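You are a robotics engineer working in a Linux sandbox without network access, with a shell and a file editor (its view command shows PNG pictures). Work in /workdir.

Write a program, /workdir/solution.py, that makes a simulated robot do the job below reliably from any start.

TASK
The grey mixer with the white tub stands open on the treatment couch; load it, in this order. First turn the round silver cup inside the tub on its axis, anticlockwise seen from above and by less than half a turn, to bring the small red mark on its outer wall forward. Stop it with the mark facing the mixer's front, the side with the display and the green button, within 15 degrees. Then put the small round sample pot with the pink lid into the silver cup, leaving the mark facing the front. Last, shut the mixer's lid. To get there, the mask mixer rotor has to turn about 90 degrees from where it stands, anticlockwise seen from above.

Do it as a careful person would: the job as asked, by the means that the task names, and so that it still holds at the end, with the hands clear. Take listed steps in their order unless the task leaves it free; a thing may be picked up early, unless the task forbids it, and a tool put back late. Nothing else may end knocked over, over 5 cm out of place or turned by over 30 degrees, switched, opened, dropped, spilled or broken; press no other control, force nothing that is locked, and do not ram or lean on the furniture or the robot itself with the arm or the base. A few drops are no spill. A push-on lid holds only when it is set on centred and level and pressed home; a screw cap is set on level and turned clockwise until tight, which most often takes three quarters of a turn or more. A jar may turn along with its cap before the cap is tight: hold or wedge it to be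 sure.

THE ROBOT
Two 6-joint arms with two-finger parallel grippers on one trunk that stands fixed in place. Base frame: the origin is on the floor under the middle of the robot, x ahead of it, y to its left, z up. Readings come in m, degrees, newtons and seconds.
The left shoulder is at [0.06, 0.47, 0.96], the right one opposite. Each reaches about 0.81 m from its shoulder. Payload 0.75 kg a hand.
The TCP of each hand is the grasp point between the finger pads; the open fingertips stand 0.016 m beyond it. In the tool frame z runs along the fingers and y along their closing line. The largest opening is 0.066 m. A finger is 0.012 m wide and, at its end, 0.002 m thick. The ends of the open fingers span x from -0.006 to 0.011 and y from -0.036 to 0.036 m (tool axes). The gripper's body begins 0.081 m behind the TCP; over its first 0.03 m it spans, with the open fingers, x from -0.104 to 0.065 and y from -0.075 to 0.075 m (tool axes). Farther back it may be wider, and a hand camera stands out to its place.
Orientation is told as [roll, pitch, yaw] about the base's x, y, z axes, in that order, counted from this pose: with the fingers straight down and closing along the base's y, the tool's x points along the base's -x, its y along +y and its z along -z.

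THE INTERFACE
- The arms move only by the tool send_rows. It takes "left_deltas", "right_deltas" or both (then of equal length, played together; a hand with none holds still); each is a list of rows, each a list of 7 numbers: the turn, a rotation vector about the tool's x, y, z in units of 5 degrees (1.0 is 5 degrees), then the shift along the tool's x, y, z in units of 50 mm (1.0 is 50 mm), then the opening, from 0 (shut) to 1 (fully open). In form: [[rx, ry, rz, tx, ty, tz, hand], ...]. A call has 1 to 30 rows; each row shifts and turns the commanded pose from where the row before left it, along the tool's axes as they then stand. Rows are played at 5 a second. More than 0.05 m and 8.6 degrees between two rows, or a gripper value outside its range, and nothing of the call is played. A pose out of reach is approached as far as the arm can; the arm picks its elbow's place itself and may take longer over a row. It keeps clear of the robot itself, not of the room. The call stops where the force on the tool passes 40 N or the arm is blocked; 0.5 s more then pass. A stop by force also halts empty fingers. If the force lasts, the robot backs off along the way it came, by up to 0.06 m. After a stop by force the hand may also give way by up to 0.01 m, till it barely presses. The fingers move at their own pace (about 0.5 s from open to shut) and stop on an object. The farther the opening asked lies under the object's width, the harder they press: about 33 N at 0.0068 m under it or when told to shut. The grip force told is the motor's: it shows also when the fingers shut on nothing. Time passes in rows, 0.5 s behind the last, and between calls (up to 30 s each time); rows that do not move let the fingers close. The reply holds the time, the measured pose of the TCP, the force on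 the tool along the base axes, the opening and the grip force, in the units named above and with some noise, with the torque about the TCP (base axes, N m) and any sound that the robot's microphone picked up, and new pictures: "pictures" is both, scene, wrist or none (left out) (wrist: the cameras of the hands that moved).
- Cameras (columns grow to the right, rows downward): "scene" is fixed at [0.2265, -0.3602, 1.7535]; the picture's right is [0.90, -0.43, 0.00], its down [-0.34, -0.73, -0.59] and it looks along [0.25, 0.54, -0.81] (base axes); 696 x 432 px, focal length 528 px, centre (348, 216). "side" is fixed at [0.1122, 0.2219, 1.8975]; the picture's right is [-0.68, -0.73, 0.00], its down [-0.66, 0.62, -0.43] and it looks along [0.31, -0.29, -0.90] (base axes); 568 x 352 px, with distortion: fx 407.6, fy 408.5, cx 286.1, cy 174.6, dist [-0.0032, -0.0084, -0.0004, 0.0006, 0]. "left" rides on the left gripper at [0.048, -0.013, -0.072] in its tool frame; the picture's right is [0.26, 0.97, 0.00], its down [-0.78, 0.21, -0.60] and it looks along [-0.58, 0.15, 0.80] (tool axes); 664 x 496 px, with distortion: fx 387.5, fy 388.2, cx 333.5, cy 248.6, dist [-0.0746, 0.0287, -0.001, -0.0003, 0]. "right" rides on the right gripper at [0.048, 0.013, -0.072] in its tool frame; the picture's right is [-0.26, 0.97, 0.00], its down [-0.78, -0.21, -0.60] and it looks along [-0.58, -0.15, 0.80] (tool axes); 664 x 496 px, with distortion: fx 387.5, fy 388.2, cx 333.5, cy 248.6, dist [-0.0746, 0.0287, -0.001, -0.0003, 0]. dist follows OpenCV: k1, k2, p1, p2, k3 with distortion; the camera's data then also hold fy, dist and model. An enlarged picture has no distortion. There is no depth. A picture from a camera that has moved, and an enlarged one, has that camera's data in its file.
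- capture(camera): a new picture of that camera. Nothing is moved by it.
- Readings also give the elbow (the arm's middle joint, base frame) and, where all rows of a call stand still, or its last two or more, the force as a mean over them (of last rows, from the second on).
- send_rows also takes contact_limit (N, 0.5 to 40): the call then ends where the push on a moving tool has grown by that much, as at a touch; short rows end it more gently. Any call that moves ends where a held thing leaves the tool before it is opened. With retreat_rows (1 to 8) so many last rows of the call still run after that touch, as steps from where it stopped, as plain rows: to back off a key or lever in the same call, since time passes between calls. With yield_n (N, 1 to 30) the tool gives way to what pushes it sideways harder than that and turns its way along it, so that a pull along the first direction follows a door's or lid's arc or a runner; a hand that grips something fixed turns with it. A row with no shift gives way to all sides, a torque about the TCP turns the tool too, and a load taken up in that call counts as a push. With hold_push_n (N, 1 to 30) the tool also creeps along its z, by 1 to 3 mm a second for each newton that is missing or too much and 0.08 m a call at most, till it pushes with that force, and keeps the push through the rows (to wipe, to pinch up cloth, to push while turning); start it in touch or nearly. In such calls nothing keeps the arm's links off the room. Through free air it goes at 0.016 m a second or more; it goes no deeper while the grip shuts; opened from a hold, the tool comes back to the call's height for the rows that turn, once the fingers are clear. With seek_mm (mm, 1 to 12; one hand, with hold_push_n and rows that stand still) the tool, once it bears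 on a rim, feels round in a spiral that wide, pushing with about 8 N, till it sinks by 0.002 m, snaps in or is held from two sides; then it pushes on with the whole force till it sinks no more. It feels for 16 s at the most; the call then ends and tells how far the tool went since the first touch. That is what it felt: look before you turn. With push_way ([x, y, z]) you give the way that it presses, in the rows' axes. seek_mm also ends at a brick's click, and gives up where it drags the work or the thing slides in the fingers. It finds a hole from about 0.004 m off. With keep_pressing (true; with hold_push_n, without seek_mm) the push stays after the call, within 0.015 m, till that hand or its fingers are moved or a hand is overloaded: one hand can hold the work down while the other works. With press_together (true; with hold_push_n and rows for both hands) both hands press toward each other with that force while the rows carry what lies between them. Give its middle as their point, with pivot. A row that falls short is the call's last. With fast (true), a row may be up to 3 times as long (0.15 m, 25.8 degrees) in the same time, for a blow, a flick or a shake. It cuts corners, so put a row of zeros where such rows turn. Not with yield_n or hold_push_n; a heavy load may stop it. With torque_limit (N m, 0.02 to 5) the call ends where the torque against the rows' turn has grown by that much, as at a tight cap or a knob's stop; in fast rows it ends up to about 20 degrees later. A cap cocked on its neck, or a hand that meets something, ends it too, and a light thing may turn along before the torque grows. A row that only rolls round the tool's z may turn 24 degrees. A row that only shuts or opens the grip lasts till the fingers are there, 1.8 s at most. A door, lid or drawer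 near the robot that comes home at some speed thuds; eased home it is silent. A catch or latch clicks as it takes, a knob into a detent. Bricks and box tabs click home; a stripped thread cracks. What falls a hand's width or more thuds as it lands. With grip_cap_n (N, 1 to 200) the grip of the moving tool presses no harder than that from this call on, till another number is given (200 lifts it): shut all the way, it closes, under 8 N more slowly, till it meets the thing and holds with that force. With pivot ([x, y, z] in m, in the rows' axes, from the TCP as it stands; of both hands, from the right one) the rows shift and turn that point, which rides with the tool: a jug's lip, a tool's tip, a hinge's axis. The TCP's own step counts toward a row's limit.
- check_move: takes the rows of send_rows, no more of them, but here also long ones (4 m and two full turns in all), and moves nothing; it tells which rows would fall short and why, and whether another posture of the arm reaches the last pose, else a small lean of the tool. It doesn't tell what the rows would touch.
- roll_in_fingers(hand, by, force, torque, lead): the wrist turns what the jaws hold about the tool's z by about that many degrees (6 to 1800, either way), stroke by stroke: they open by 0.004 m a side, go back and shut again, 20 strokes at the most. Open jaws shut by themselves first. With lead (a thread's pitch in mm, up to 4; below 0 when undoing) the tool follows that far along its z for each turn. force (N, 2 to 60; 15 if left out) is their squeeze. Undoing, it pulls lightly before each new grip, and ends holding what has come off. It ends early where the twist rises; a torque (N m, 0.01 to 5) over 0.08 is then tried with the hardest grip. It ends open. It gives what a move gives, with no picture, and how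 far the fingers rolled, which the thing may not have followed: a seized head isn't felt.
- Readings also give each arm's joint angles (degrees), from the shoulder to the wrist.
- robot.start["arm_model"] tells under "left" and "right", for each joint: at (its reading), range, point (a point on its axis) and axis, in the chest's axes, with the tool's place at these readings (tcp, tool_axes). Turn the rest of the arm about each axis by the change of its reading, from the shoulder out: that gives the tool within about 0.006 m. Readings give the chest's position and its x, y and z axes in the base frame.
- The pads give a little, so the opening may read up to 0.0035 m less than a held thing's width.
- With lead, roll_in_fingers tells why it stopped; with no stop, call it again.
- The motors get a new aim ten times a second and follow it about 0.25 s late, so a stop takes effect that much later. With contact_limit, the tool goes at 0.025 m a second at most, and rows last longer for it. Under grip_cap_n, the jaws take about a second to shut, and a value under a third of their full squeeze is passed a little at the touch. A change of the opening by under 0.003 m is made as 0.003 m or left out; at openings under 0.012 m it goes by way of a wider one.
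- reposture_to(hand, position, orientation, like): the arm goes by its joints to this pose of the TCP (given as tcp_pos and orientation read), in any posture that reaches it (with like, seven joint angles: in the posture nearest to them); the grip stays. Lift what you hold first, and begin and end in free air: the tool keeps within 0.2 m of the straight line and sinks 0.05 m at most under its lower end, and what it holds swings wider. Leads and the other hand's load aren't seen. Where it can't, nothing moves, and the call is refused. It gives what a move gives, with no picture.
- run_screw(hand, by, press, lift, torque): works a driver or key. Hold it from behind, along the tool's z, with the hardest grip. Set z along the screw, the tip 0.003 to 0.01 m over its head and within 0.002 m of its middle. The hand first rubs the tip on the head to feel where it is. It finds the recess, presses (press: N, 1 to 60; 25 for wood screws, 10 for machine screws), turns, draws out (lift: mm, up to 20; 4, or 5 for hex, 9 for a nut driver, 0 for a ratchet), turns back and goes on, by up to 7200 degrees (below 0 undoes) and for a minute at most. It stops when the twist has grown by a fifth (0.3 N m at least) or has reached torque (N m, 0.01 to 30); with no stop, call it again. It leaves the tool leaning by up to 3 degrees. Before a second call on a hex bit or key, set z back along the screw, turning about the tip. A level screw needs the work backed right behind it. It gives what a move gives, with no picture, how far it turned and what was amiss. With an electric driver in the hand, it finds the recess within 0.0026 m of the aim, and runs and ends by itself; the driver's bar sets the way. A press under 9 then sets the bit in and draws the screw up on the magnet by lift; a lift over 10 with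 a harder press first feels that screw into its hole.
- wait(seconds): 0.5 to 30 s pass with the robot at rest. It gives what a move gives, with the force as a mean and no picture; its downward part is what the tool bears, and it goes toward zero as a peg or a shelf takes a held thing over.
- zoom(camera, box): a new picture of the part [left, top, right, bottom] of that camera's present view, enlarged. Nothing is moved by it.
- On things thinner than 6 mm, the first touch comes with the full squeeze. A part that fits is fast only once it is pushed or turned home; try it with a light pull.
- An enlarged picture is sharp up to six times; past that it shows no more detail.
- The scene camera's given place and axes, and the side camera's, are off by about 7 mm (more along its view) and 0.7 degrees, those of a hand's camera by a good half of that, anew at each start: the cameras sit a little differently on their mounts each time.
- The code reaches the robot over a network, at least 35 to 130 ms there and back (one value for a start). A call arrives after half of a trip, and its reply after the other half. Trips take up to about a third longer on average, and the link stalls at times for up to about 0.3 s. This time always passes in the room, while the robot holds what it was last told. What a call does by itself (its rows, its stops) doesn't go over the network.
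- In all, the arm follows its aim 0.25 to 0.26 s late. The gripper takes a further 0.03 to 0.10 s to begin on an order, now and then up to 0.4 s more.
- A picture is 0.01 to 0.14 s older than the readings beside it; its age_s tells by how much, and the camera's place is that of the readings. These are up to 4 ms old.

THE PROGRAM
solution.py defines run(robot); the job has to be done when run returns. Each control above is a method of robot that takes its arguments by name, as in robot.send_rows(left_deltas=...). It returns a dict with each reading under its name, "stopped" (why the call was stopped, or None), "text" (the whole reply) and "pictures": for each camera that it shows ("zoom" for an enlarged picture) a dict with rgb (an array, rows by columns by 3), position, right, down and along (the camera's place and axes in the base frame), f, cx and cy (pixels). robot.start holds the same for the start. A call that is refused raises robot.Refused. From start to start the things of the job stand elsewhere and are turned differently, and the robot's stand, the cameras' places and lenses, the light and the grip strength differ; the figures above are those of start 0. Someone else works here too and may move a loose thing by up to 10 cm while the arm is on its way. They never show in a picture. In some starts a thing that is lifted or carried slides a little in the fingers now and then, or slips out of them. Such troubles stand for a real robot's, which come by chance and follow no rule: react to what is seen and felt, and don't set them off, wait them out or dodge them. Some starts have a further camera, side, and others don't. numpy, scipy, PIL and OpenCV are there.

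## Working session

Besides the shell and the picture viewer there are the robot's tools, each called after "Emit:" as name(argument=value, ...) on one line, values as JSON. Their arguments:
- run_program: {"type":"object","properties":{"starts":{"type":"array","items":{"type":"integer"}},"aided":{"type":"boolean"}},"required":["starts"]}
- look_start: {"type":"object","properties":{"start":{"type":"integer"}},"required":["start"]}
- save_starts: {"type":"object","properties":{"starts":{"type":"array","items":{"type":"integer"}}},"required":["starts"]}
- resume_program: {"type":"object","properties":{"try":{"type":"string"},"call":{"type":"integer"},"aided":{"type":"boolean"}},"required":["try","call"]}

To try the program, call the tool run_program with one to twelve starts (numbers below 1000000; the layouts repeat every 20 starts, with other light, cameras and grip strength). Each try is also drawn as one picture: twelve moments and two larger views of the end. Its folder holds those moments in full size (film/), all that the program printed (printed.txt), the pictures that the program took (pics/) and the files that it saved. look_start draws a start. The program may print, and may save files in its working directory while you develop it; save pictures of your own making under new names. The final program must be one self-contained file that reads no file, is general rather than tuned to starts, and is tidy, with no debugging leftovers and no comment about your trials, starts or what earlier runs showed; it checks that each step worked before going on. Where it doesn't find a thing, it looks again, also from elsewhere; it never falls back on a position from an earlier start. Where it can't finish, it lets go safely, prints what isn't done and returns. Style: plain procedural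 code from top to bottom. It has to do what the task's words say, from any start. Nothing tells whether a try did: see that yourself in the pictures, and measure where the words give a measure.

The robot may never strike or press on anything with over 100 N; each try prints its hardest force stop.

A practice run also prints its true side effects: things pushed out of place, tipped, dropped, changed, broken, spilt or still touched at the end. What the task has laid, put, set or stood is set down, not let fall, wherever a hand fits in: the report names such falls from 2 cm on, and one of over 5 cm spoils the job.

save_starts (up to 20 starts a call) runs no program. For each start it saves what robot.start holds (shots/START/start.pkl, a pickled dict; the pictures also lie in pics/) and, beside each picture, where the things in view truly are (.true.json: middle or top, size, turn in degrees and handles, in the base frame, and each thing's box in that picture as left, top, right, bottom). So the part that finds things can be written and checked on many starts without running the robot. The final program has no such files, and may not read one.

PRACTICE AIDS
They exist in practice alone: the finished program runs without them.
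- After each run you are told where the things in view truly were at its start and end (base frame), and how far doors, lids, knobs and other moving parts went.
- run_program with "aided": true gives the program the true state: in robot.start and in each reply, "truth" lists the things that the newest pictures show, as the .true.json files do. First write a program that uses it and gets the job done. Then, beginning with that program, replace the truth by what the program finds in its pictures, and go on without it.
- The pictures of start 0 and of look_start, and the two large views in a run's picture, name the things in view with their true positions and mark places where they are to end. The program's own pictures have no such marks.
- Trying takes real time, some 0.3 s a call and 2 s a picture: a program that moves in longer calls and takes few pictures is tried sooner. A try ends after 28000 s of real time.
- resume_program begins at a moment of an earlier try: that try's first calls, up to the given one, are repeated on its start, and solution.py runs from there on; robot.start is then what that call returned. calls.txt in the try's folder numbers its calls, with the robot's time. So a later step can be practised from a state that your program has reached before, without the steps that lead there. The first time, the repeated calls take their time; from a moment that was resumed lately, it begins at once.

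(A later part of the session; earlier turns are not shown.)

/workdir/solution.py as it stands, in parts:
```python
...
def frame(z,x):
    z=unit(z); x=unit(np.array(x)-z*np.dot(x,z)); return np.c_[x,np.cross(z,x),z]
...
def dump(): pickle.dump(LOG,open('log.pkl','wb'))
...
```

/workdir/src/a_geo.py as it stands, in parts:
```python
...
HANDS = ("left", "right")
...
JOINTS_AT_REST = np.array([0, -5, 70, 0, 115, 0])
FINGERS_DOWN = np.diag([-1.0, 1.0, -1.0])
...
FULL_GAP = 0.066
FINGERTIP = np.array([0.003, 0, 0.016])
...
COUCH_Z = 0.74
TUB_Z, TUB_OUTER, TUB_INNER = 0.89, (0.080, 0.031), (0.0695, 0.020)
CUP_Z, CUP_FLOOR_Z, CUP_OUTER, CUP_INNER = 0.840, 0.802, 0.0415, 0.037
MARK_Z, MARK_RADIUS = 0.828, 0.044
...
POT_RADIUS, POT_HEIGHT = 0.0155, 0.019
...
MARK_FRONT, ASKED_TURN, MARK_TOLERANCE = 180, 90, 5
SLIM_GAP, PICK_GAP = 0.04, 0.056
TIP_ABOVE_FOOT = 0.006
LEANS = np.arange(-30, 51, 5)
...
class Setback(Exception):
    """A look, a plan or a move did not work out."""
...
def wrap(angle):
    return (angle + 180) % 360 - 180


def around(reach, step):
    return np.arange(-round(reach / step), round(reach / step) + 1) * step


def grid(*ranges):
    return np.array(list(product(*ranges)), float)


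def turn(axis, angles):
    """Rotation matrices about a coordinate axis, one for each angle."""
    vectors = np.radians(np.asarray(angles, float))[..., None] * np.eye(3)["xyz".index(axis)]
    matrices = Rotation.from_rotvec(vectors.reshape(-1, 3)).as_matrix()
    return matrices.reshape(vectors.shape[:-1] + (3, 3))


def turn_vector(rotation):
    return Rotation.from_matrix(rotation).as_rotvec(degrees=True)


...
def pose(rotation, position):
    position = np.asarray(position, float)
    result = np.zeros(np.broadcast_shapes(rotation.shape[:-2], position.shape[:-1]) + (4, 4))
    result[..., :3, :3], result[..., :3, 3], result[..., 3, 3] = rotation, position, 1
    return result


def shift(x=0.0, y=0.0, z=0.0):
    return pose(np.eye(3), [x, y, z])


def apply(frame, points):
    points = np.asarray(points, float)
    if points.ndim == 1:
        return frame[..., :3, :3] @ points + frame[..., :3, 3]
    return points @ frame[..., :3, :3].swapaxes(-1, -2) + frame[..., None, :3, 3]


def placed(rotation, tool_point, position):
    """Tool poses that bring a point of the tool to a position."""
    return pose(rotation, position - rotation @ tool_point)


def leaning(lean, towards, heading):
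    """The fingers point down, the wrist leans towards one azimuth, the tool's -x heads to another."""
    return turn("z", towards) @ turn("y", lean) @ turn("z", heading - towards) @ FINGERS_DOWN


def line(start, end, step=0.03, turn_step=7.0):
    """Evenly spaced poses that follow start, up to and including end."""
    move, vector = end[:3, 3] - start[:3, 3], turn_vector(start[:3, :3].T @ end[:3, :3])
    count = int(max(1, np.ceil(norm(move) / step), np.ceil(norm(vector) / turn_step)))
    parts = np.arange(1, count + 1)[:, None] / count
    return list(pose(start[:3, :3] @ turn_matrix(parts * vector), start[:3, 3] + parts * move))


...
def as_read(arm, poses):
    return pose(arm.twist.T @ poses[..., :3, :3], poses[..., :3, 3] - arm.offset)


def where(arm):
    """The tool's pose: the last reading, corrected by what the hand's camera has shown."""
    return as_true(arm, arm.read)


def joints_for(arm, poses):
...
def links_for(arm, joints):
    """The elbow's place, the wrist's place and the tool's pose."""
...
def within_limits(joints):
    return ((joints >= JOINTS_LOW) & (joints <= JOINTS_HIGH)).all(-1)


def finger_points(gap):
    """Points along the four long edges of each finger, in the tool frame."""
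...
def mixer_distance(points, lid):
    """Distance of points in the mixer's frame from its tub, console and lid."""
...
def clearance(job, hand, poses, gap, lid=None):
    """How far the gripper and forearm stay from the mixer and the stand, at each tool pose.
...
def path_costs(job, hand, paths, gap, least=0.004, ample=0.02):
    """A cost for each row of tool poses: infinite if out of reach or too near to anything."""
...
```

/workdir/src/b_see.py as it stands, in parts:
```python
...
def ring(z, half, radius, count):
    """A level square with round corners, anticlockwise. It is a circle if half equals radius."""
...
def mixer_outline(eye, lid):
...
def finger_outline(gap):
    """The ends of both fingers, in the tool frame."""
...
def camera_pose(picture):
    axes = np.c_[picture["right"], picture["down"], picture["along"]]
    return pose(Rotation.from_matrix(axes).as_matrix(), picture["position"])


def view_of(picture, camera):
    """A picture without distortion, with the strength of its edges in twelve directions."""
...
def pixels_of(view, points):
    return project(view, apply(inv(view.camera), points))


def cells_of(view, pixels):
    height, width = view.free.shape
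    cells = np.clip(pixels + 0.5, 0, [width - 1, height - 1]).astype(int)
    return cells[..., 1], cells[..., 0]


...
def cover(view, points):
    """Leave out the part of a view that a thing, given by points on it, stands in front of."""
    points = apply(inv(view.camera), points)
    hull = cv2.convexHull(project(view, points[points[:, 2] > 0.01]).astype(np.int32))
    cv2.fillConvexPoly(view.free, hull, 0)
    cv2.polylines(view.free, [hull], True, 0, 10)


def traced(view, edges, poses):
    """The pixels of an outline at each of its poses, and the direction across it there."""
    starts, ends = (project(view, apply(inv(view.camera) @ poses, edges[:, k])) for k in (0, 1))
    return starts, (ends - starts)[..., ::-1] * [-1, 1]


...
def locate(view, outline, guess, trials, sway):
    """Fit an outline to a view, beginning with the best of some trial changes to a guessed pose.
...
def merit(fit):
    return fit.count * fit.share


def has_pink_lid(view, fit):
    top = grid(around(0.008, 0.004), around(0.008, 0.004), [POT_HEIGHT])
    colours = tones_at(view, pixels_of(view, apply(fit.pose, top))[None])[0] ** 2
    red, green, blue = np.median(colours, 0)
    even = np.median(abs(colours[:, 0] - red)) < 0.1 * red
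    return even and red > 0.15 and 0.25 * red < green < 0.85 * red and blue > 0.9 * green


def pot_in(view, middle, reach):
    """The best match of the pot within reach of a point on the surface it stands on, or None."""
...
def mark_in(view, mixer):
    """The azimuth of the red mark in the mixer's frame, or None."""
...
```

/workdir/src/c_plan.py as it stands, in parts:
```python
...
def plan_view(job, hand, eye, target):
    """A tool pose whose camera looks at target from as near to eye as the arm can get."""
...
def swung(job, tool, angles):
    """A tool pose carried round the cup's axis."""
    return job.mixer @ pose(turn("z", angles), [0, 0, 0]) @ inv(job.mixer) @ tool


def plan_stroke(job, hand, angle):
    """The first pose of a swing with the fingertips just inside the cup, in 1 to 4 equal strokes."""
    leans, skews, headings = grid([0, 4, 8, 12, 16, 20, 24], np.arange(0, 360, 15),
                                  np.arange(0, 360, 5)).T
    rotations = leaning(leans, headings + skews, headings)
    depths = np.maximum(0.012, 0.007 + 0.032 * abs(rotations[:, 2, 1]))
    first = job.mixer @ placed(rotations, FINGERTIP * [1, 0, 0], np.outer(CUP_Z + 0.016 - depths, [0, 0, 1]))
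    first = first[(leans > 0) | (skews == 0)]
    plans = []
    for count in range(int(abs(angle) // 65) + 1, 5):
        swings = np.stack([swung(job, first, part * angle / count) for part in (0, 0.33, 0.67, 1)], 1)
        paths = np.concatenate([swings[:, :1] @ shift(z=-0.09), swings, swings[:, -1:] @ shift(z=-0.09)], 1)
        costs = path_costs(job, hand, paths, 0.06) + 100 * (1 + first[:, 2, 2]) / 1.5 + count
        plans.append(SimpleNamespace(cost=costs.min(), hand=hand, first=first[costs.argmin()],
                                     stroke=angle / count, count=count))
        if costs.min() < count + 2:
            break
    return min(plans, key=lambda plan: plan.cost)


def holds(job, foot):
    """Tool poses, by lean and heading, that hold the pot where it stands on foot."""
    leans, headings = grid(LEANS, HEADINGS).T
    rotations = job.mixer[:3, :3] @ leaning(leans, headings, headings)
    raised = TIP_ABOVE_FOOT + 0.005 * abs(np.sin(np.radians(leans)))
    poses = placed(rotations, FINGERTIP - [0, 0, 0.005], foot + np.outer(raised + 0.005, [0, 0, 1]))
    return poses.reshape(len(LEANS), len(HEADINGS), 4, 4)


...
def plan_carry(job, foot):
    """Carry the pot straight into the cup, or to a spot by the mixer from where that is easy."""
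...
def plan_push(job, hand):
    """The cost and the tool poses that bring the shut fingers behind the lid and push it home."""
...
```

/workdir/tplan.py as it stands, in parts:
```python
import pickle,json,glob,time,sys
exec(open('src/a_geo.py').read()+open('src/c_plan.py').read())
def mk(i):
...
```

```bash
cd /workdir && python - <<'E'
s=open('src/c_plan.py').read()
a=s.index('def plan_stroke');b=s.index('def holds')
s=s[:a]+'''def plan_stroke(job, hand, angle):
    """The first pose of a swing with the fingertips just inside the cup, in up to four strokes."""
    leans, towards, headings = np.r_[grid([0], [0], np.arange(0, 360, 10)),
                                     grid([4, 8, 12, 16, 20], np.arange(75, 286, 15),
                                          np.arange(0, 360, 10))].T
    rotations = leaning(leans, towards, headings)
    depths = np.maximum(0.012, 0.007 + 0.032 * abs(rotations[:, 2, 1]))
    middles = job.mixer @ placed(rotations, FINGERTIP, np.outer(CUP_Z - depths, [0, 0, 1]))
    plans = []
    for count in range(int(abs(angle) // 65) + 1, 5):
        stroke = angle / count
        swings = [swung(job, middles, part * stroke) for part in (-0.5, -0.17, 0.17, 0.5)]
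        paths = np.stack([swings[0] @ shift(z=-0.09), *swings, swings[-1] @ shift(z=-0.09)], 1)
        costs = path_costs(job, hand, paths, 0.06, 0.001, 0.012) + (leans / 12) ** 2 + count / 2
        plans.append(SimpleNamespace(cost=costs.min(), hand=hand, first=swings[0][costs.argmin()],
                                     stroke=stroke, count=count))
        if costs.min() < count / 2 + 1.5:
            break
    return min(plans, key=lambda plan: plan.cost)


'''+s[b:]
s+='''

def plan_route(job, hand, goal):
    """Tool poses that lead to a goal well clear of everything, rising and drawing in if need be."""
    arm = job.arms[hand]
    ends = np.array([where(arm), goal])
    end_room = clearance(job, hand, ends, arm.gap)

    def leg(first, last):
        count = int(abs(last - first).max() // 2) + 2
        return np.linspace(first, last, count)

    def is_clear(joints):
        poses = links_for(arm, joints[::2])[2]
        from_ends = norm(poses[:, None, :3, 3] - ends[:, :3, 3], axis=2)
        needed = np.minimum(0.03, (end_room - 0.004 + 0.15 * from_ends).min(1))
        lowest = np.minimum(0.85, (ends[:, 2, 3] - 0.004 + 0.3 * from_ends).min(1))
        return (clearance(job, hand, poses, arm.gap) > needed).all() and (poses[:, 2, 3] > lowest).all()

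    def exits(end):
        found = []
        for rise, drawn_in in grid([0, 0.04, 0.08, 0.12, 0.18], [0, 0.25, 0.5, 0.75, 1]):
            climb = joints_for(arm, np.array([end, *line(end, shift(z=rise) @ end, 0.01)]))
            top = climb[-1] + drawn_in * (JOINTS_AT_REST - climb[-1]) * [0, 1, 1, 1, 1, 0]
            joints = np.r_[climb, leg(climb[-1], top)]
            if (rise == 0 or within_limits(climb[2:]).all()) and is_clear(joints):
                found.append((rise + 0.4 * drawn_in, joints))
        return found

    for out, back in sorted(product(*map(exits, ends)), key=lambda pair: pair[0][0] + pair[1][0]):
        across = leg(out[1][-1], back[1][-1])
        if is_clear(across):
            return links_for(arm, np.r_[out[1], across, back[1][::-1]])[2]
    raise Setback(f"no clear way for the {hand} hand")
'''
open('src/c_plan.py','w').write(s)
E
cat > src/d_act.py <<'E'


# ---------------------------------------------------------------- moving

def note(job, reply):
    """Keep what a reply tells about the arms."""
    for hand, arm in job.arms.items():
        if hand + "_tcp_pos" in reply:
            rotation = Rotation.from_euler("xyz", reply[hand + "_orientation"], degrees=True)
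            arm.read = pose(rotation.as_matrix() @ FINGERS_DOWN, reply[hand + "_tcp_pos"])
            arm.gap = reply[hand + "_finger_gap"]


def send(job, hand, poses, **limits):
    """Play one row for each pose. Returns why the arm stopped early, or None."""
    arm = job.arms[hand]
    path = [arm.read, *as_read(arm, np.array(poses))]
    steps = [inv(before) @ after for before, after in zip(path, path[1:])]
    rows = [np.r_[turn_vector(step[:3, :3]) / 5, step[:3, 3] / 0.05, arm.asked / FULL_GAP].tolist()
            for step in steps]
    for first in range(0, len(rows), 30):
        reply = job.robot.send_rows(**{hand + "_deltas": rows[first:first + 30]}, **limits)
        note(job, reply)
        if reply["stopped"]:
            return reply["stopped"]
    return None


def follow(job, hand, poses, **limits):
    stopped = send(job, hand, poses, **limits)
    if stopped:
        raise Setback(f"the {hand} hand was stopped: {stopped}")


def miss(arm, goal):
    """How far the tool is from a goal, a degree counting as a millimetre."""
    error = inv(where(arm)) @ goal
    return max(norm(error[:3, 3]), norm(turn_vector(error[:3, :3])) / 1000)


def reach(job, hand, goal, step=0.02, within=0.002):
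    """Go straight to a goal, then make up for what the soft joints leave of the way."""
    arm = job.arms[hand]
    for _ in range(4):
        follow(job, hand, line(where(arm), goal, step))
        if miss(arm, goal) < within:
            return
    if miss(arm, goal) > within + 0.008:
        raise Setback(f"the {hand} hand does not get to its goal")


def travel(job, hand, goal, step=0.035, within=0.004):
    arm = job.arms[hand]
    for _ in range(3):
        if miss(arm, goal) < 0.025:
            break
        route = plan_route(job, hand, goal)
        moves = inv(route[:-1]) @ route[1:]
        rows = np.r_[0, np.cumsum(np.maximum(norm(moves[:, :3, 3], axis=1) / step,
                                             norm(turn_vector(moves[:, :3, :3]), axis=1) / 7))]
        poses = [route[0]]
        for k in np.searchsorted(rows, np.linspace(0, rows[-1], int(rows[-1]) + 2)[1:] - 1e-9):
            poses += line(poses[-1], route[k], 0.048, 8.4)
        follow(job, hand, poses[1:])
    if miss(arm, goal) > within:
        reach(job, hand, goal, within=within)


def set_gap(job, hand, gap, force=200):
    arm = job.arms[hand]
    arm.asked = gap
    follow(job, hand, [where(arm)] * 4, grip_cap_n=force)


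def rest_pose(arm):
    return links_for(arm, JOINTS_AT_REST)[2]


def park(job, hand):
    travel(job, hand, rest_pose(job.arms[hand]), within=0.03)


# ---------------------------------------------------------------- looking

def calibrate(job, hand, picture):
    """Find where a hand's camera truly sits by how it sees the fingertips."""
    arm = job.arms[hand]
    told = inv(arm.read) @ camera_pose(picture)
    fit = locate(view_of(picture, told), lambda eye: finger_outline(arm.gap), np.eye(4),
                 grid([0], *[around(0.011, 0.001)] * 3), (0.3, 0.3, 0.004, 0.004))
    if fit.share > arm.mount_share:
        arm.mount, arm.mount_share = inv(fit.pose) @ told, fit.share


def hand_view(job, hand, closer=None):
    """What a hand's camera sees past the fingers; enlarged round a point if one is given."""
    arm = job.arms[hand]
    camera = where(arm) @ arm.mount
    if closer is None:
        picture = job.robot.capture(camera=hand)["pictures"][hand]
        if arm.mount_share < 0.8 and arm.asked == FULL_GAP:
            calibrate(job, hand, picture)
            camera = where(arm) @ arm.mount
    else:
        whole, (x, y, depth) = job.robot.start["pictures"][hand], apply(inv(camera), closer)
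        size = np.array(whole["rgb"].shape[1::-1])
        middle = np.array([whole["cx"], whole["cy"]]) + whole["f"] * np.array([x, y]) / depth
        corner = np.clip(middle - size / 6, 0, size * 2 / 3)
        box = np.r_[corner, corner + size / 3].astype(int).tolist()
        picture = job.robot.zoom(camera=hand, box=box)["pictures"]["zoom"]
    view = view_of(picture, camera)
    for finger in finger_points(arm.gap):
        cover(view, apply(where(arm), finger))
    return view


def find_mixer(job):
    """Search the whole reach for the mixer, with the hands at three places in turn."""
    guesses = [pose(turn("z", yaw), [x, y, 0])
               for x, y, yaw in grid([0.32, 0.56], [-0.39, -0.13, 0.13, 0.39], around(90, 15))]
    trials = grid([-4, 4], around(0.15, 0.01), around(0.15, 0.01), [0])
    for inward in (None, 0, 0.28):
        if inward is None:
            pictures = [job.robot.capture(camera=name)["pictures"][name]
                        for name in job.robot.start["pictures"] if name not in HANDS]
            views = [view_of(picture, camera_pose(picture)) for picture in pictures]
        else:
            for hand, arm in job.arms.items():
                goal = shift(-0.1 * inward, -inward * np.sign(arm.shoulder[1])) @ rest_pose(arm)
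                reach(job, hand, goal, within=0.02)
            views = [hand_view(job, name) for name in HANDS]
        fits = []
        for view in views:
            rough = [locate(view, lambda eye: mixer_outline(eye, job.lid), guess, trials,
                            (0.7, 20, 0.3, 0.007)) for guess in guesses]
            fits += [locate(view, lambda eye: mixer_outline(eye, job.lid), fit.pose, np.zeros((1, 4)),
                            (0.7, 20, 0.3, 0.007)) for fit in sorted(rough, key=merit)[-6:]]
        best = max(fits, key=merit)
        if best.share > 0.62 and best.count > 70:
            yaw = np.degrees(np.arctan2(best.pose[1, 0], best.pose[0, 0]))
            job.mixer = pose(turn("z", yaw), apply(best.pose, [0, 0, CUP_Z]) * [1, 1, 0])
            for arm in job.arms.values():
                arm.aligned = False
            return
    raise Setback("the mixer is not to be seen")


def align(job, hand, near=False, lids=()):
    """Correct a hand's reading by where its camera sees the mixer. Returns the corrected view.

    The lid is also tried at the given angles.
    """
    arm, view = job.arms[hand], hand_view(job, hand)
    distance = norm(view.camera[:3, 3] - apply(job.mixer, [0, 0, CUP_Z]))
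    steps = around(0.02 if near else 0.06, 0.009 * distance)
    trials = grid([0] if near else around(6, 3), steps, steps, around(0.008, 0.004 if near else 0.008))
    sway = (1, 1, 0.005, 0.005) if near else (3, 3, 0.02, 0.01)
    fits = {lid: locate(view, lambda eye: mixer_outline(eye, lid), job.mixer, trials, sway)
            for lid in (job.lid, *lids)}
    lid = max(fits, key=lambda angle: merit(fits[angle]))
    fit = locate(view, lambda eye: mixer_outline(eye, lid), fits[lid].pose, np.zeros((1, 4)), sway)
    tool = job.mixer @ inv(fit.pose) @ where(arm)
    twist = tool[:3, :3] @ arm.read[:3, :3].T
    if fit.share < 0.5 or fit.count < 25 or norm(turn_vector(twist)) > 12:
        raise Setback("the mixer is not where it was")
    job.lid, arm.twist, arm.offset = lid, twist, tool[:3, 3] - arm.read[:3, 3]
    if not near and (norm(arm.offset[:2]) > 0.015 or not any(a.aligned for a in job.arms.values())):
        job.mixer[:2, 3] -= arm.offset[:2]
        arm.offset[:2] = 0
        for other in job.arms.values():
            other.aligned = False
    arm.aligned = True
    view.camera = where(arm) @ arm.mount
    return view


def look_from(job, hand, eye, target):
    """Clear the other hand away and aim this one's camera; both points are in the mixer's frame."""
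    park(job, HANDS[hand == "left"])
    job.arms[hand].asked = FULL_GAP
    travel(job, hand, plan_view(job, hand, eye, target), within=0.015)


def look_into_tub(job, hand, azimuth, lids=()):
    look_from(job, hand, turn("z", azimuth) @ [0.12, 0, 1.12], [0, 0, CUP_Z])
    return align(job, hand, lids=lids)


def take_over(job, hand):
    """Make a hand ready to work at the mixer."""
    park(job, HANDS[hand == "left"])
    if not job.arms[hand].aligned:
        look_into_tub(job, hand, 135 if hand == "left" else 200)


def nearer_first(job, point):
    return sorted(HANDS, key=lambda hand: norm(apply(job.mixer, point) - job.arms[hand].shoulder))


def find_mark(job):
    """The mark's azimuth, looked for from several sides."""
    hand = nearer_first(job, [0, 0, CUP_Z])[0]
    for azimuth in (job.mark + 20 * np.sign(135 - job.mark), 135, 180, 90, 225, 45, 280):
        look_into_tub(job, hand, azimuth)
        mark = mark_in(hand_view(job, hand, apply(job.mixer, [0, 0, CUP_Z])), job.mixer)
        if mark is not None:
            job.mark = mark
            return mark
    raise Setback("the red mark is not to be seen")


def find_pot(job):
    """Where the pot stands on the couch, looked for all round the mixer."""
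    for x, y in ((0, 0.2), (0, -0.2), (0, 0.36), (0, -0.36), (0.14, 0.16), (0.14, -0.16),
                 (-0.12, 0.14), (-0.12, -0.14), (-0.22, 0)):
        target = np.array([x, y, COUCH_Z])
        hand = nearer_first(job, target)[0]
        take_over(job, hand)
        look_from(job, hand, target + [-0.06, 0.2 * y, 0.32], target)
        foot = pot_in(hand_view(job, hand), apply(job.mixer, target), 0.2)
        if foot is not None and mixer_distance(apply(inv(job.mixer), foot), job.lid) > 0:
            return foot
    raise Setback("the pot is not to be seen")


def pot_is_in_cup(job):
    hand = nearer_first(job, [0, 0, CUP_Z])[0]
    floor = apply(job.mixer, [0, 0, CUP_FLOOR_Z])
    for azimuth in (160, 220):
        look_into_tub(job, hand, azimuth)
        foot = pot_in(hand_view(job, hand), floor, 0.04)
        if foot is not None and norm(foot - floor) < CUP_INNER - POT_RADIUS + 0.004:
            return True
    return False


# ---------------------------------------------------------------- the three steps

def swing_cup(job, plan):
    """Spread the fingertips against the cup's inner wall and swing it round, stroke by stroke."""
    hand, arm = plan.hand, job.arms[plan.hand]
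    take_over(job, hand)
    arm.asked = SLIM_GAP
    travel(job, hand, plan.first @ shift(z=-0.09))
    align(job, hand, near=True)
    for _ in range(plan.count):
        reach(job, hand, plan.first @ shift(z=-0.035), within=0.003)
        align(job, hand, near=True)
        reach(job, hand, plan.first, 0.012, 0.0015)
        set_gap(job, hand, FULL_GAP)
        start = where(arm)
        follow(job, hand, swung(job, start, np.linspace(0, plan.stroke, int(abs(plan.stroke) / 4) + 2)[1:]))
        set_gap(job, hand, SLIM_GAP)
        job.mark += plan.stroke
        reach(job, hand, swung(job, plan.first, plan.stroke) @ shift(z=-0.035), within=0.01)
    reach(job, hand, where(arm) @ shift(z=-0.055), within=0.01)


def turn_cup(job, tolerance=MARK_TOLERANCE):
    for _ in range(5):
        rest = wrap(MARK_FRONT - ASKED_TURN - find_mark(job)) + ASKED_TURN
        if abs(rest) <= tolerance:
            return
        plan = min((plan_stroke(job, hand, rest) for hand in HANDS), key=lambda each: each.cost)
        if not np.isfinite(plan.cost):
            raise Setback("no hand reaches into the cup")
        swing_cup(job, plan)
    raise Setback("the mark does not come to the front")


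def holds_pot(arm):
    return 0.016 < arm.gap < 0.04


def take_pot(job, plan, foot):
    """Pick the pot up, looking at it twice on the way. Returns False if it is not where it was."""
    hand, arm = plan.hand, job.arms[plan.hand]
    take_over(job, hand)
    arm.asked = PICK_GAP
    travel(job, hand, plan.take @ shift(z=-0.09))
    grasp, seen = plan.take, foot
    for height in (0.04, 0):
        seen = pot_in(hand_view(job, hand), seen, 0.04)
        if seen is None:
            return False
        grasp = shift(*(seen - foot)) @ plan.take
        if norm(seen - foot) > 0.012 and clearance(job, hand, grasp[None], PICK_GAP)[0] < 0.01:
            return False
        reach(job, hand, grasp @ shift(z=-height), 0.012, 0.0015)
    set_gap(job, hand, 0, GRIP_FORCE)
    arm.taken_at = grasp
    reach(job, hand, grasp @ shift(z=-0.09), 0.012, 0.01)
    return True


def set_down(job, hand, put):
    """Lower the pot and let go of it. Returns False if it has left the fingers on the way."""
    arm, into_cup = job.arms[hand], norm(put[:2, 3] - job.mixer[:2, 3]) < CUP_INNER
    travel(job, hand, put @ shift(z=-0.11), 0.025)
    for height in (0.06, 0):
        if not holds_pot(arm):
            return False
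        if into_cup:
            align(job, hand, near=True)
        reach(job, hand, put @ shift(z=-height), 0.012, 0.002)
    set_gap(job, hand, arm.gap + (0.008 if into_cup else 0.02))
    arm.taken_at = None
    reach(job, hand, put @ shift(z=-0.11), 0.012, 0.01)
    return True


def load_pot(job):
    for _ in range(8):
        foot = find_pot(job)
        plan = plan_carry(job, foot)
        arm = job.arms[plan.hand]
        if not take_pot(job, plan, foot):
            continue
        delivered = holds_pot(arm) and set_down(job, plan.hand, plan.put)
        arm.taken_at = None
        if (plan.spot is None or not delivered) and pot_is_in_cup(job):
            turn_cup(job, 2 * MARK_TOLERANCE)
            return
    raise Setback("the pot does not get into the cup")


def shut_lid(job):
    for _ in range(3):
        costs = {hand: plan_push(job, hand)[0] for hand in HANDS}
        hand = min(costs, key=costs.get)
        if not np.isfinite(costs[hand]):
            raise Setback("no hand reaches behind the lid")
        take_over(job, hand)
        arm, path = job.arms[hand], plan_push(job, hand)[1]
        arm.asked = 0
        travel(job, hand, path[0])
        reach(job, hand, path[1], within=0.004)
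        follow(job, hand, [each for k in range(1, len(path) - 1)
                           for each in line(path[k], path[k + 1], 0.006 if k < len(path) - 3 else 0.002, 3)])
        send(job, hand, line(where(arm), shift(z=-0.012) @ path[-1], 0.003), contact_limit=LID_PRESS)
        job.lid = 0
        reach(job, hand, shift(z=0.06) @ path[-1], within=0.015)
        look_from(job, hand, [-0.15, 0.2 if hand == "left" else -0.2, 1.08], [-0.02, 0, TUB_Z])
        align(job, hand, lids=(2, 4, 7, 10, 15, 20, 30, 40, 50, 60, 70, 80, 85, 90))
        if job.lid <= 2:
            return
    raise Setback("the lid does not stay shut")


# ---------------------------------------------------------------- the job

def clear_hands(job):
    """Put back what is held, back out of the mixer and take both hands to their rest."""
    for hand, arm in job.arms.items():
        try:
            if arm.taken_at is not None and holds_pot(arm):
                reach(job, hand, where(arm) @ shift(z=-max(0, 0.93 - arm.read[2, 3])), within=0.02)
                set_down(job, hand, arm.taken_at)
            arm.taken_at = None
            if arm.read[2, 3] < 0.91:
                set_gap(job, hand, min(arm.asked, SLIM_GAP) or SLIM_GAP)
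                send(job, hand, line(where(arm), where(arm) @ shift(z=-0.08), 0.015))
            park(job, hand)
        except (Setback, job.robot.Refused) as trouble:
            print(f"The {hand} hand could not be cleared: {trouble}")


def run(robot):
    job = SimpleNamespace(robot=robot, mixer=None, lid=85, mark=MARK_FRONT - ASKED_TURN, arms={})
    for hand in HANDS:
        shoulder = np.add(robot.start["chest position"], robot.start["arm_model"][hand]["point"][1])
        job.arms[hand] = SimpleNamespace(shoulder=shoulder, twist=np.eye(3), offset=np.zeros(3),
                                         aligned=False, mount_share=-1, asked=FULL_GAP, taken_at=None)
    note(job, robot.start)
    for hand in HANDS:
        calibrate(job, hand, robot.start["pictures"][hand])

    steps = [("turn the cup's mark to the front", turn_cup),
             ("put the sample pot into the cup", load_pot),
             ("shut the lid", shut_lid)]
    setbacks, must_search = 0, True
    while steps and setbacks < 6:
        try:
            if must_search:
                find_mixer(job)
            steps[0][1](job)
            steps, must_search = steps[1:], False
        except (Setback, robot.Refused) as trouble:
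            print(f"Setback ({steps[0][0]}): {trouble}")
            setbacks, must_search = setbacks + 1, True
            if job.mixer is not None:
                clear_hands(job)
    if job.mixer is not None:
        clear_hands(job)
    print("Not done: " + "; ".join(name for name, _ in steps) if steps else "Done.")
E
sed -i 's/^TIP_ABOVE_FOOT = 0.006/TIP_ABOVE_FOOT = 0.006\nGRIP_FORCE, LID_PRESS = 15, 15/' src/a_geo.py
cat > src/z_dev.py <<'E'


# ---- dev harness
import pickle as _pk, time as _tm, traceback as _tb
_LOG = []; _ST = dict(truth={}, n=0, t=0, job=None)
def _tr(name):
    return _ST['truth'].get(name, {})
class _Robot:
    def __init__(s, r):
        s.r = r; s.start = r.start; s.Refused = r.Refused; s._see(r.start)
    def _see(s, rep):
        for t in rep.get('truth', []) or []: _ST['truth'][t['name']] = t
        _ST['t'] = rep.get('time', _ST['t'])
    def __getattr__(s, name):
        def call(**kw):
            _ST['n'] += 1
            rep = getattr(s.r, name)(**kw); s._see(rep)
            if name == 'send_rows':
                h = 'left' if 'left_deltas' in kw else 'right'
                extra = [l for l in rep['text'].split('\n') if not l.startswith(('left_', 'right_', 'time', 'chest', 'truth')) and l.strip()]
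                print('      #%d t%.1f %s n%d' % (_ST['n'], _ST['t'], h[0], len(kw[h + '_deltas'])), rep[h + '_tcp_pos'], 'F', rep[h + '_force'], 'g', rep[h + '_finger_gap'], rep[h + '_grasp_force'], 'q', [int(q) for q in rep[h + '_joint angles']], rep['stopped'] or '', ' '.join(extra)[:200])
            return rep
        return call
def _draw(view, outline, P):
    im = (255 * view.tone[..., ::-1] ** 1.5).astype(np.uint8).copy()
    px, _ = traced(view, outline(apply(inv(P), view.camera[:3, 3])), P)
    for u, f in zip(px, view.free[cells_of(view, px)]):
        if abs(u).max() < 3000: cv2.circle(im, tuple(np.int32(u * 8)), 8, (0, 255, 0) if f else (255, 0, 0), -1, cv2.LINE_AA, 3)
    return im
def _save(tag, im): cv2.imwrite('o%03d_%s.jpg' % (_ST['n'], tag), im, [cv2.IMWRITE_JPEG_QUALITY, 88])
def _keep(tag, view, **kw):
    _LOG.append(dict(tag=tag, n=_ST['n'], rgb=view.rgb8, free=view.free.copy(), f=view.f, centre=view.centre, camera=view.camera.copy(), truth=dict(_ST['truth']), **kw))
def _wrap(name, after=None, before=None):
    f = globals()[name]
    def g(*a, **k):
        if before: before(*a, **k)
        r = f(*a, **k)
        if after: after(r, *a, **k)
        return r
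    globals()[name] = g
def _vo(r, picture, camera):
    r.rgb8 = {k: v for k, v in picture.items()}
_wrap('view_of', _vo)
def _lo(r, view, outline, guess, trials, sway):
    _ST['fit'] = (r, view, outline, view.camera.copy()); _ST.setdefault('fits', []).append(r)
_wrap('locate', _lo)
def _r(v, k=1): return np.round(np.asarray(v) * 1000, k).tolist()
def _fm(r, job):
    _ST['job'] = job; t = _tr('mask mixer rotor').get('pivot')
    print('MIXER', np.round(job.mixer[:2, 3], 3), 'yaw %.1f' % turn_vector(job.mixer[:3, :3])[2], t, ['%.2f' % a.mount_share for a in job.arms.values()])
_wrap('find_mixer', _fm)
_align = align
def align(job, hand, near=False, lids=()):
    arm = job.arms[hand]; before = where(arm); M = job.mixer.copy(); lid = job.lid
    try:
        return _align(job, hand, near, lids)
    finally:
        fit, view, outline, cam = _ST['fit']; c = view.camera; view.camera = cam
        _save('align', _draw(view, outline, fit.pose)); _keep('align', view, mixer=M, near=near, lid=lid, fit=fit.pose); view.camera = c
        print('   align #%d' % _ST['n'], hand, 'near' if near else 'far', 'n%.0f s%.2f' % (fit.count, fit.share), 'off', _r(arm.offset), 'tw', np.round(turn_vector(arm.twist), 1).tolist(), 'jump', _r(where(arm)[:3, 3] - before[:3, 3]), 'lid', job.lid, 'M', np.round(job.mixer[:2, 3], 4).tolist(), _tr('mask mixer rotor').get('pivot'), _tr('mask mixer lid').get('now'))
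def _mk(r, view, mixer):
    now = _tr('mask mixer rotor').get('now')
    print('MARK #%d' % _ST['n'], r, 'true', None if now is None else now - 90)
    im = _draw(view, lambda e: ring(MARK_Z, MARK_RADIUS, MARK_RADIUS, 36), mixer)
    if r is not None: cv2.circle(im, tuple(np.int32(pixels_of(view, apply(mixer, turn('z', r) @ [MARK_RADIUS + .008, 0, MARK_Z])))), 4, (0, 255, 255), -1)
    _save('mark', im); _keep('mark', view, mixer=mixer.copy(), result=r)
_wrap('mark_in', _mk)
def _pb(*a): _ST['fits'] = []
def _pi(r, view, middle, reach):
    fits = sorted(_ST['fits'], key=merit)[::-1]; t = _tr('sample pot of cream')
    print('POT #%d' % _ST['n'], None if r is None else np.round(r, 4).tolist(), t.get('centre'), t.get('tilt'), ['%.0f/%.2f%s' % (f.count, f.share, 'p' * int(has_pink_lid(view, f))) for f in fits[:4]])
    _save('pot', _draw(view, pot_outline, shift(*r) if r is not None else fits[0].pose if fits else shift(*middle))); _keep('pot', view, middle=middle, reach=reach, result=r, mixer=_ST['job'].mixer.copy())
_wrap('pot_in', _pi, _pb)
def _desc(job, h, P, gap):
    L = inv(job.mixer) @ P; q = joints_for(job.arms[h], P)
    return 'lean%3.0f@%4.0f hd%4.0f cl%3.0f b%3.0f r%4.0f z%.3f' % (np.degrees(np.arccos(np.clip(-L[2, 2], -1, 1))), np.degrees(np.arctan2(-L[1, 2], -L[0, 2])) % 360, np.degrees(np.arctan2(-L[1, 0], -L[0, 0])) % 360, 1000 * clearance(job, h, P[None], gap)[0], q[2], q[5], P[2, 3])
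_wrap('swing_cup', None, lambda job, p: print('SWING', p.hand, '%.1f' % p.cost, p.count, '%.1f' % p.stroke, _desc(job, p.hand, p.first, .06)))
_wrap('plan_carry', lambda p, job, foot: print('CARRY', p.hand, '%.1f' % p.cost, _desc(job, p.hand, p.take, PICK_GAP), '->', _desc(job, p.hand, p.put, SLIM_GAP), p.spot))
def _re(r, job, hand, goal, *a, **k):
    if miss(job.arms[hand], goal) > .003: print('     reach miss', _r(where(job.arms[hand])[:3, 3] - goal[:3, 3]), '%.1f' % (1000 * miss(job.arms[hand], goal)))
_wrap('reach', _re)
_wrap('clear_hands', None, lambda job: _tb.print_exc(limit=-4, file=__import__('sys').stdout) if __import__('sys').exc_info()[0] else None)
_wrap('shut_lid', None, lambda job: print('LID'))
_run = run
def run(robot):
    t = _tm.process_time()
    try:
        _run(_Robot(robot))
    finally:
        print('END t=%.0f calls=%d cpu=%.0f' % (_ST['t'], _ST['n'], _tm.process_time() - t))
        _pk.dump(_LOG, open('log.pkl', 'wb'))
E
cat > build.sh <<'E'
#!/bin/bash
cd /workdir
cat src/a_geo.py src/b_see.py src/c_plan.py src/d_act.py > solution.py
[ "$1" = final ] || cat src/z_dev.py >> solution.py
python -c "import ast;ast.parse(open('solution.py').read())" && wc -l solution.py
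E
chmod +x build.sh; ./build.sh
```

```text
1173 solution.py
```

Emit:
run_program(starts=[2], aided=true)

```text
start 2: the program ran to its end; ended at 166 s after 84 calls; force stops 0; side effects: none; picture: runs/006_start2/film.png
truly, at the start (base frame, m): mask mixer rotor middle [0.39, -0.15, 0.813], turned to 180.0 degrees (shut 0.0, open 360.0); sample pot of cream middle [0.387, 0.066, 0.749], turned 32.0 degrees; mask mixer rotor cup top [0.39, -0.15, 0.802], turned 90.0 degrees; mask mixer lid middle [0.468, -0.15, 0.98], turned to 85.0 degrees (shut 0.0, open 100.0); mask mixer start button middle [0.264, -0.198, 0.785], slid to -0.0 (shut 0.0, open 0.003); mask mixer middle [0.362, -0.15, 0.815], turned -90.0 degrees
truly, at the end (base frame, m): mask mixer rotor middle [0.39, -0.15, 0.813], turned to 263.8 degrees (shut 0.0, open 360.0); sample pot of cream middle [0.39, -0.157, 0.812], turned -50.0 degrees; mask mixer rotor cup top [0.39, -0.15, 0.802], turned 174.0 degrees; mask mixer lid middle [0.388, -0.15, 0.898], turned to -0.0 degrees (shut 0.0, open 100.0)
truly, parts that move: mask mixer rotor turns from 0 (shut) to 360 (open) degrees: 180 at the start, 180 to 269.6 on the way, 263.8 at the end; mask mixer lid turns from 0 (shut) to 100 (open) degrees: 85 at the start, -0 to 85 on the way, -0 at the end; mask mixer start button slides from 0 (shut) to 3 (open) mm: -0 at the start, -0 to -0 on the way, -0 at the end
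.39, -0.15, 0.8] 85.0
MARK #72 174.5 true 173.8
LID
      #73 t136.6 r n30 [0.4135, -0.3608, 1.1272] F [-0.9, 0.9, -9.2] g 0.0 23.7 q [6, 5, 0, 72, 21, 106, -10]  right joints allow a turn about the tool's z of: [180.0, -160.0]
      #74 t138.4 r n6 [0.5049, -0.2907, 1.0483] F [4.1, -0.9, 6.0] g 0.0 23.7 q [5, 25, 0, 68, 44, 93, -12]  right joints allow a turn about the tool's z of: [180.0, -160.0]
      #75 t139.2 r n1 [0.506, -0.281, 1.0348] F [6.2, -0.9, 6.3] g 0.0 24.1 q [6, 26, 0, 68, 44, 92, -12]  right joints allow a turn about the tool's z of: [180.0, -160.0]
      #76 t140.6 r n4 [0.5024, -0.2134, 1.0249] F [-21.7, -6.2, -4.6] g 0.0 23.9 q [14, 29, 0, 65, 43, 88, -5]  right joints allow a turn about the tool's z of: [180.0, -170.0]
      #77 t141.4 r n1 [0.5077, -0.211, 1.0326] F [-23.7, -5.3, -6.3] g 0.0 23.9 q [14, 29, 0, 63, 43, 87, -4]  right joints allow a turn about the tool's z of: [180.0, -170.0]
      #78 t148.1 r n30 [0.3718, -0.2057, 0.9629] F [15.8, 7.4, 1.7] g 0.0 23.9 q [29, 4, 0, 107, 27, 59, 10]  right joints allow a turn about the tool's z of: [160.0, -180.0]
      #79 t153.9 r n25 [0.3568, -0.2038, 0.925] F [3.1, -0.1, 6.5] g 0.0 23.8 q [34, 5, 0, 113, 20, 50, 20]  right joints allow a turn about the tool's z of: [150.0, -190.0]
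      #80 t156.2 r n7 [0.3528, -0.2068, 0.9151] F [-11.7, -8.4, -3.7] g 0.0 24.2 q [34, 5, 0, 114, 20, 49, 20] stopped in row 7 (right hand): the force on the tool changed by as much as was asked; the commanded pose now lies on the row's line, as far along as the tool got right joints allow a turn about the tool's z of: [150.0, -190.0] stopped in row 7 (right hand): the force on the tool changed by as much as was asked; the commanded pose now lies on the row's line, as
      #81 t157.6 r n4 [0.3531, -0.2044, 0.9687] F [-0.3, -1.4, -9.0] g 0.0 23.6 q [34, 2, 0, 106, 17, 61, 25]  right joints allow a turn about the tool's z of: [150.0, -200.0]
     reach miss [0.8, 2.1, -10.3] 10.6
      #82 t160.1 r n9 [0.2835, -0.2826, 1.0435] F [9.9, 6.6, 5.1] g 0.0658 0.1 q [27, -25, 0, 122, 20, 65, -38]  right joints allow a turn about the tool's z of: [210.0, -130.0]
   align #83 right far n62 s0.81 off [-4.7, 3.7, 3.6] tw [2.2, 1.0, -1.8] jump [-5.6, 5.6, 5.6] lid 0 M [0.3896, -0.1471] [0.39, -0.15, 0.8] -0.0
      #84 t166.4 r n11 [0.3014, -0.4727, 1.19] F [-10.4, 1.9, -14.3] g 0.0658 0.1 q [-1, -17, 0, 82, 1, 114, -1]  right joints allow a turn about the tool's z of: [170.0, -170.0]
Done.
END t=166 calls=84 cpu=18
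```

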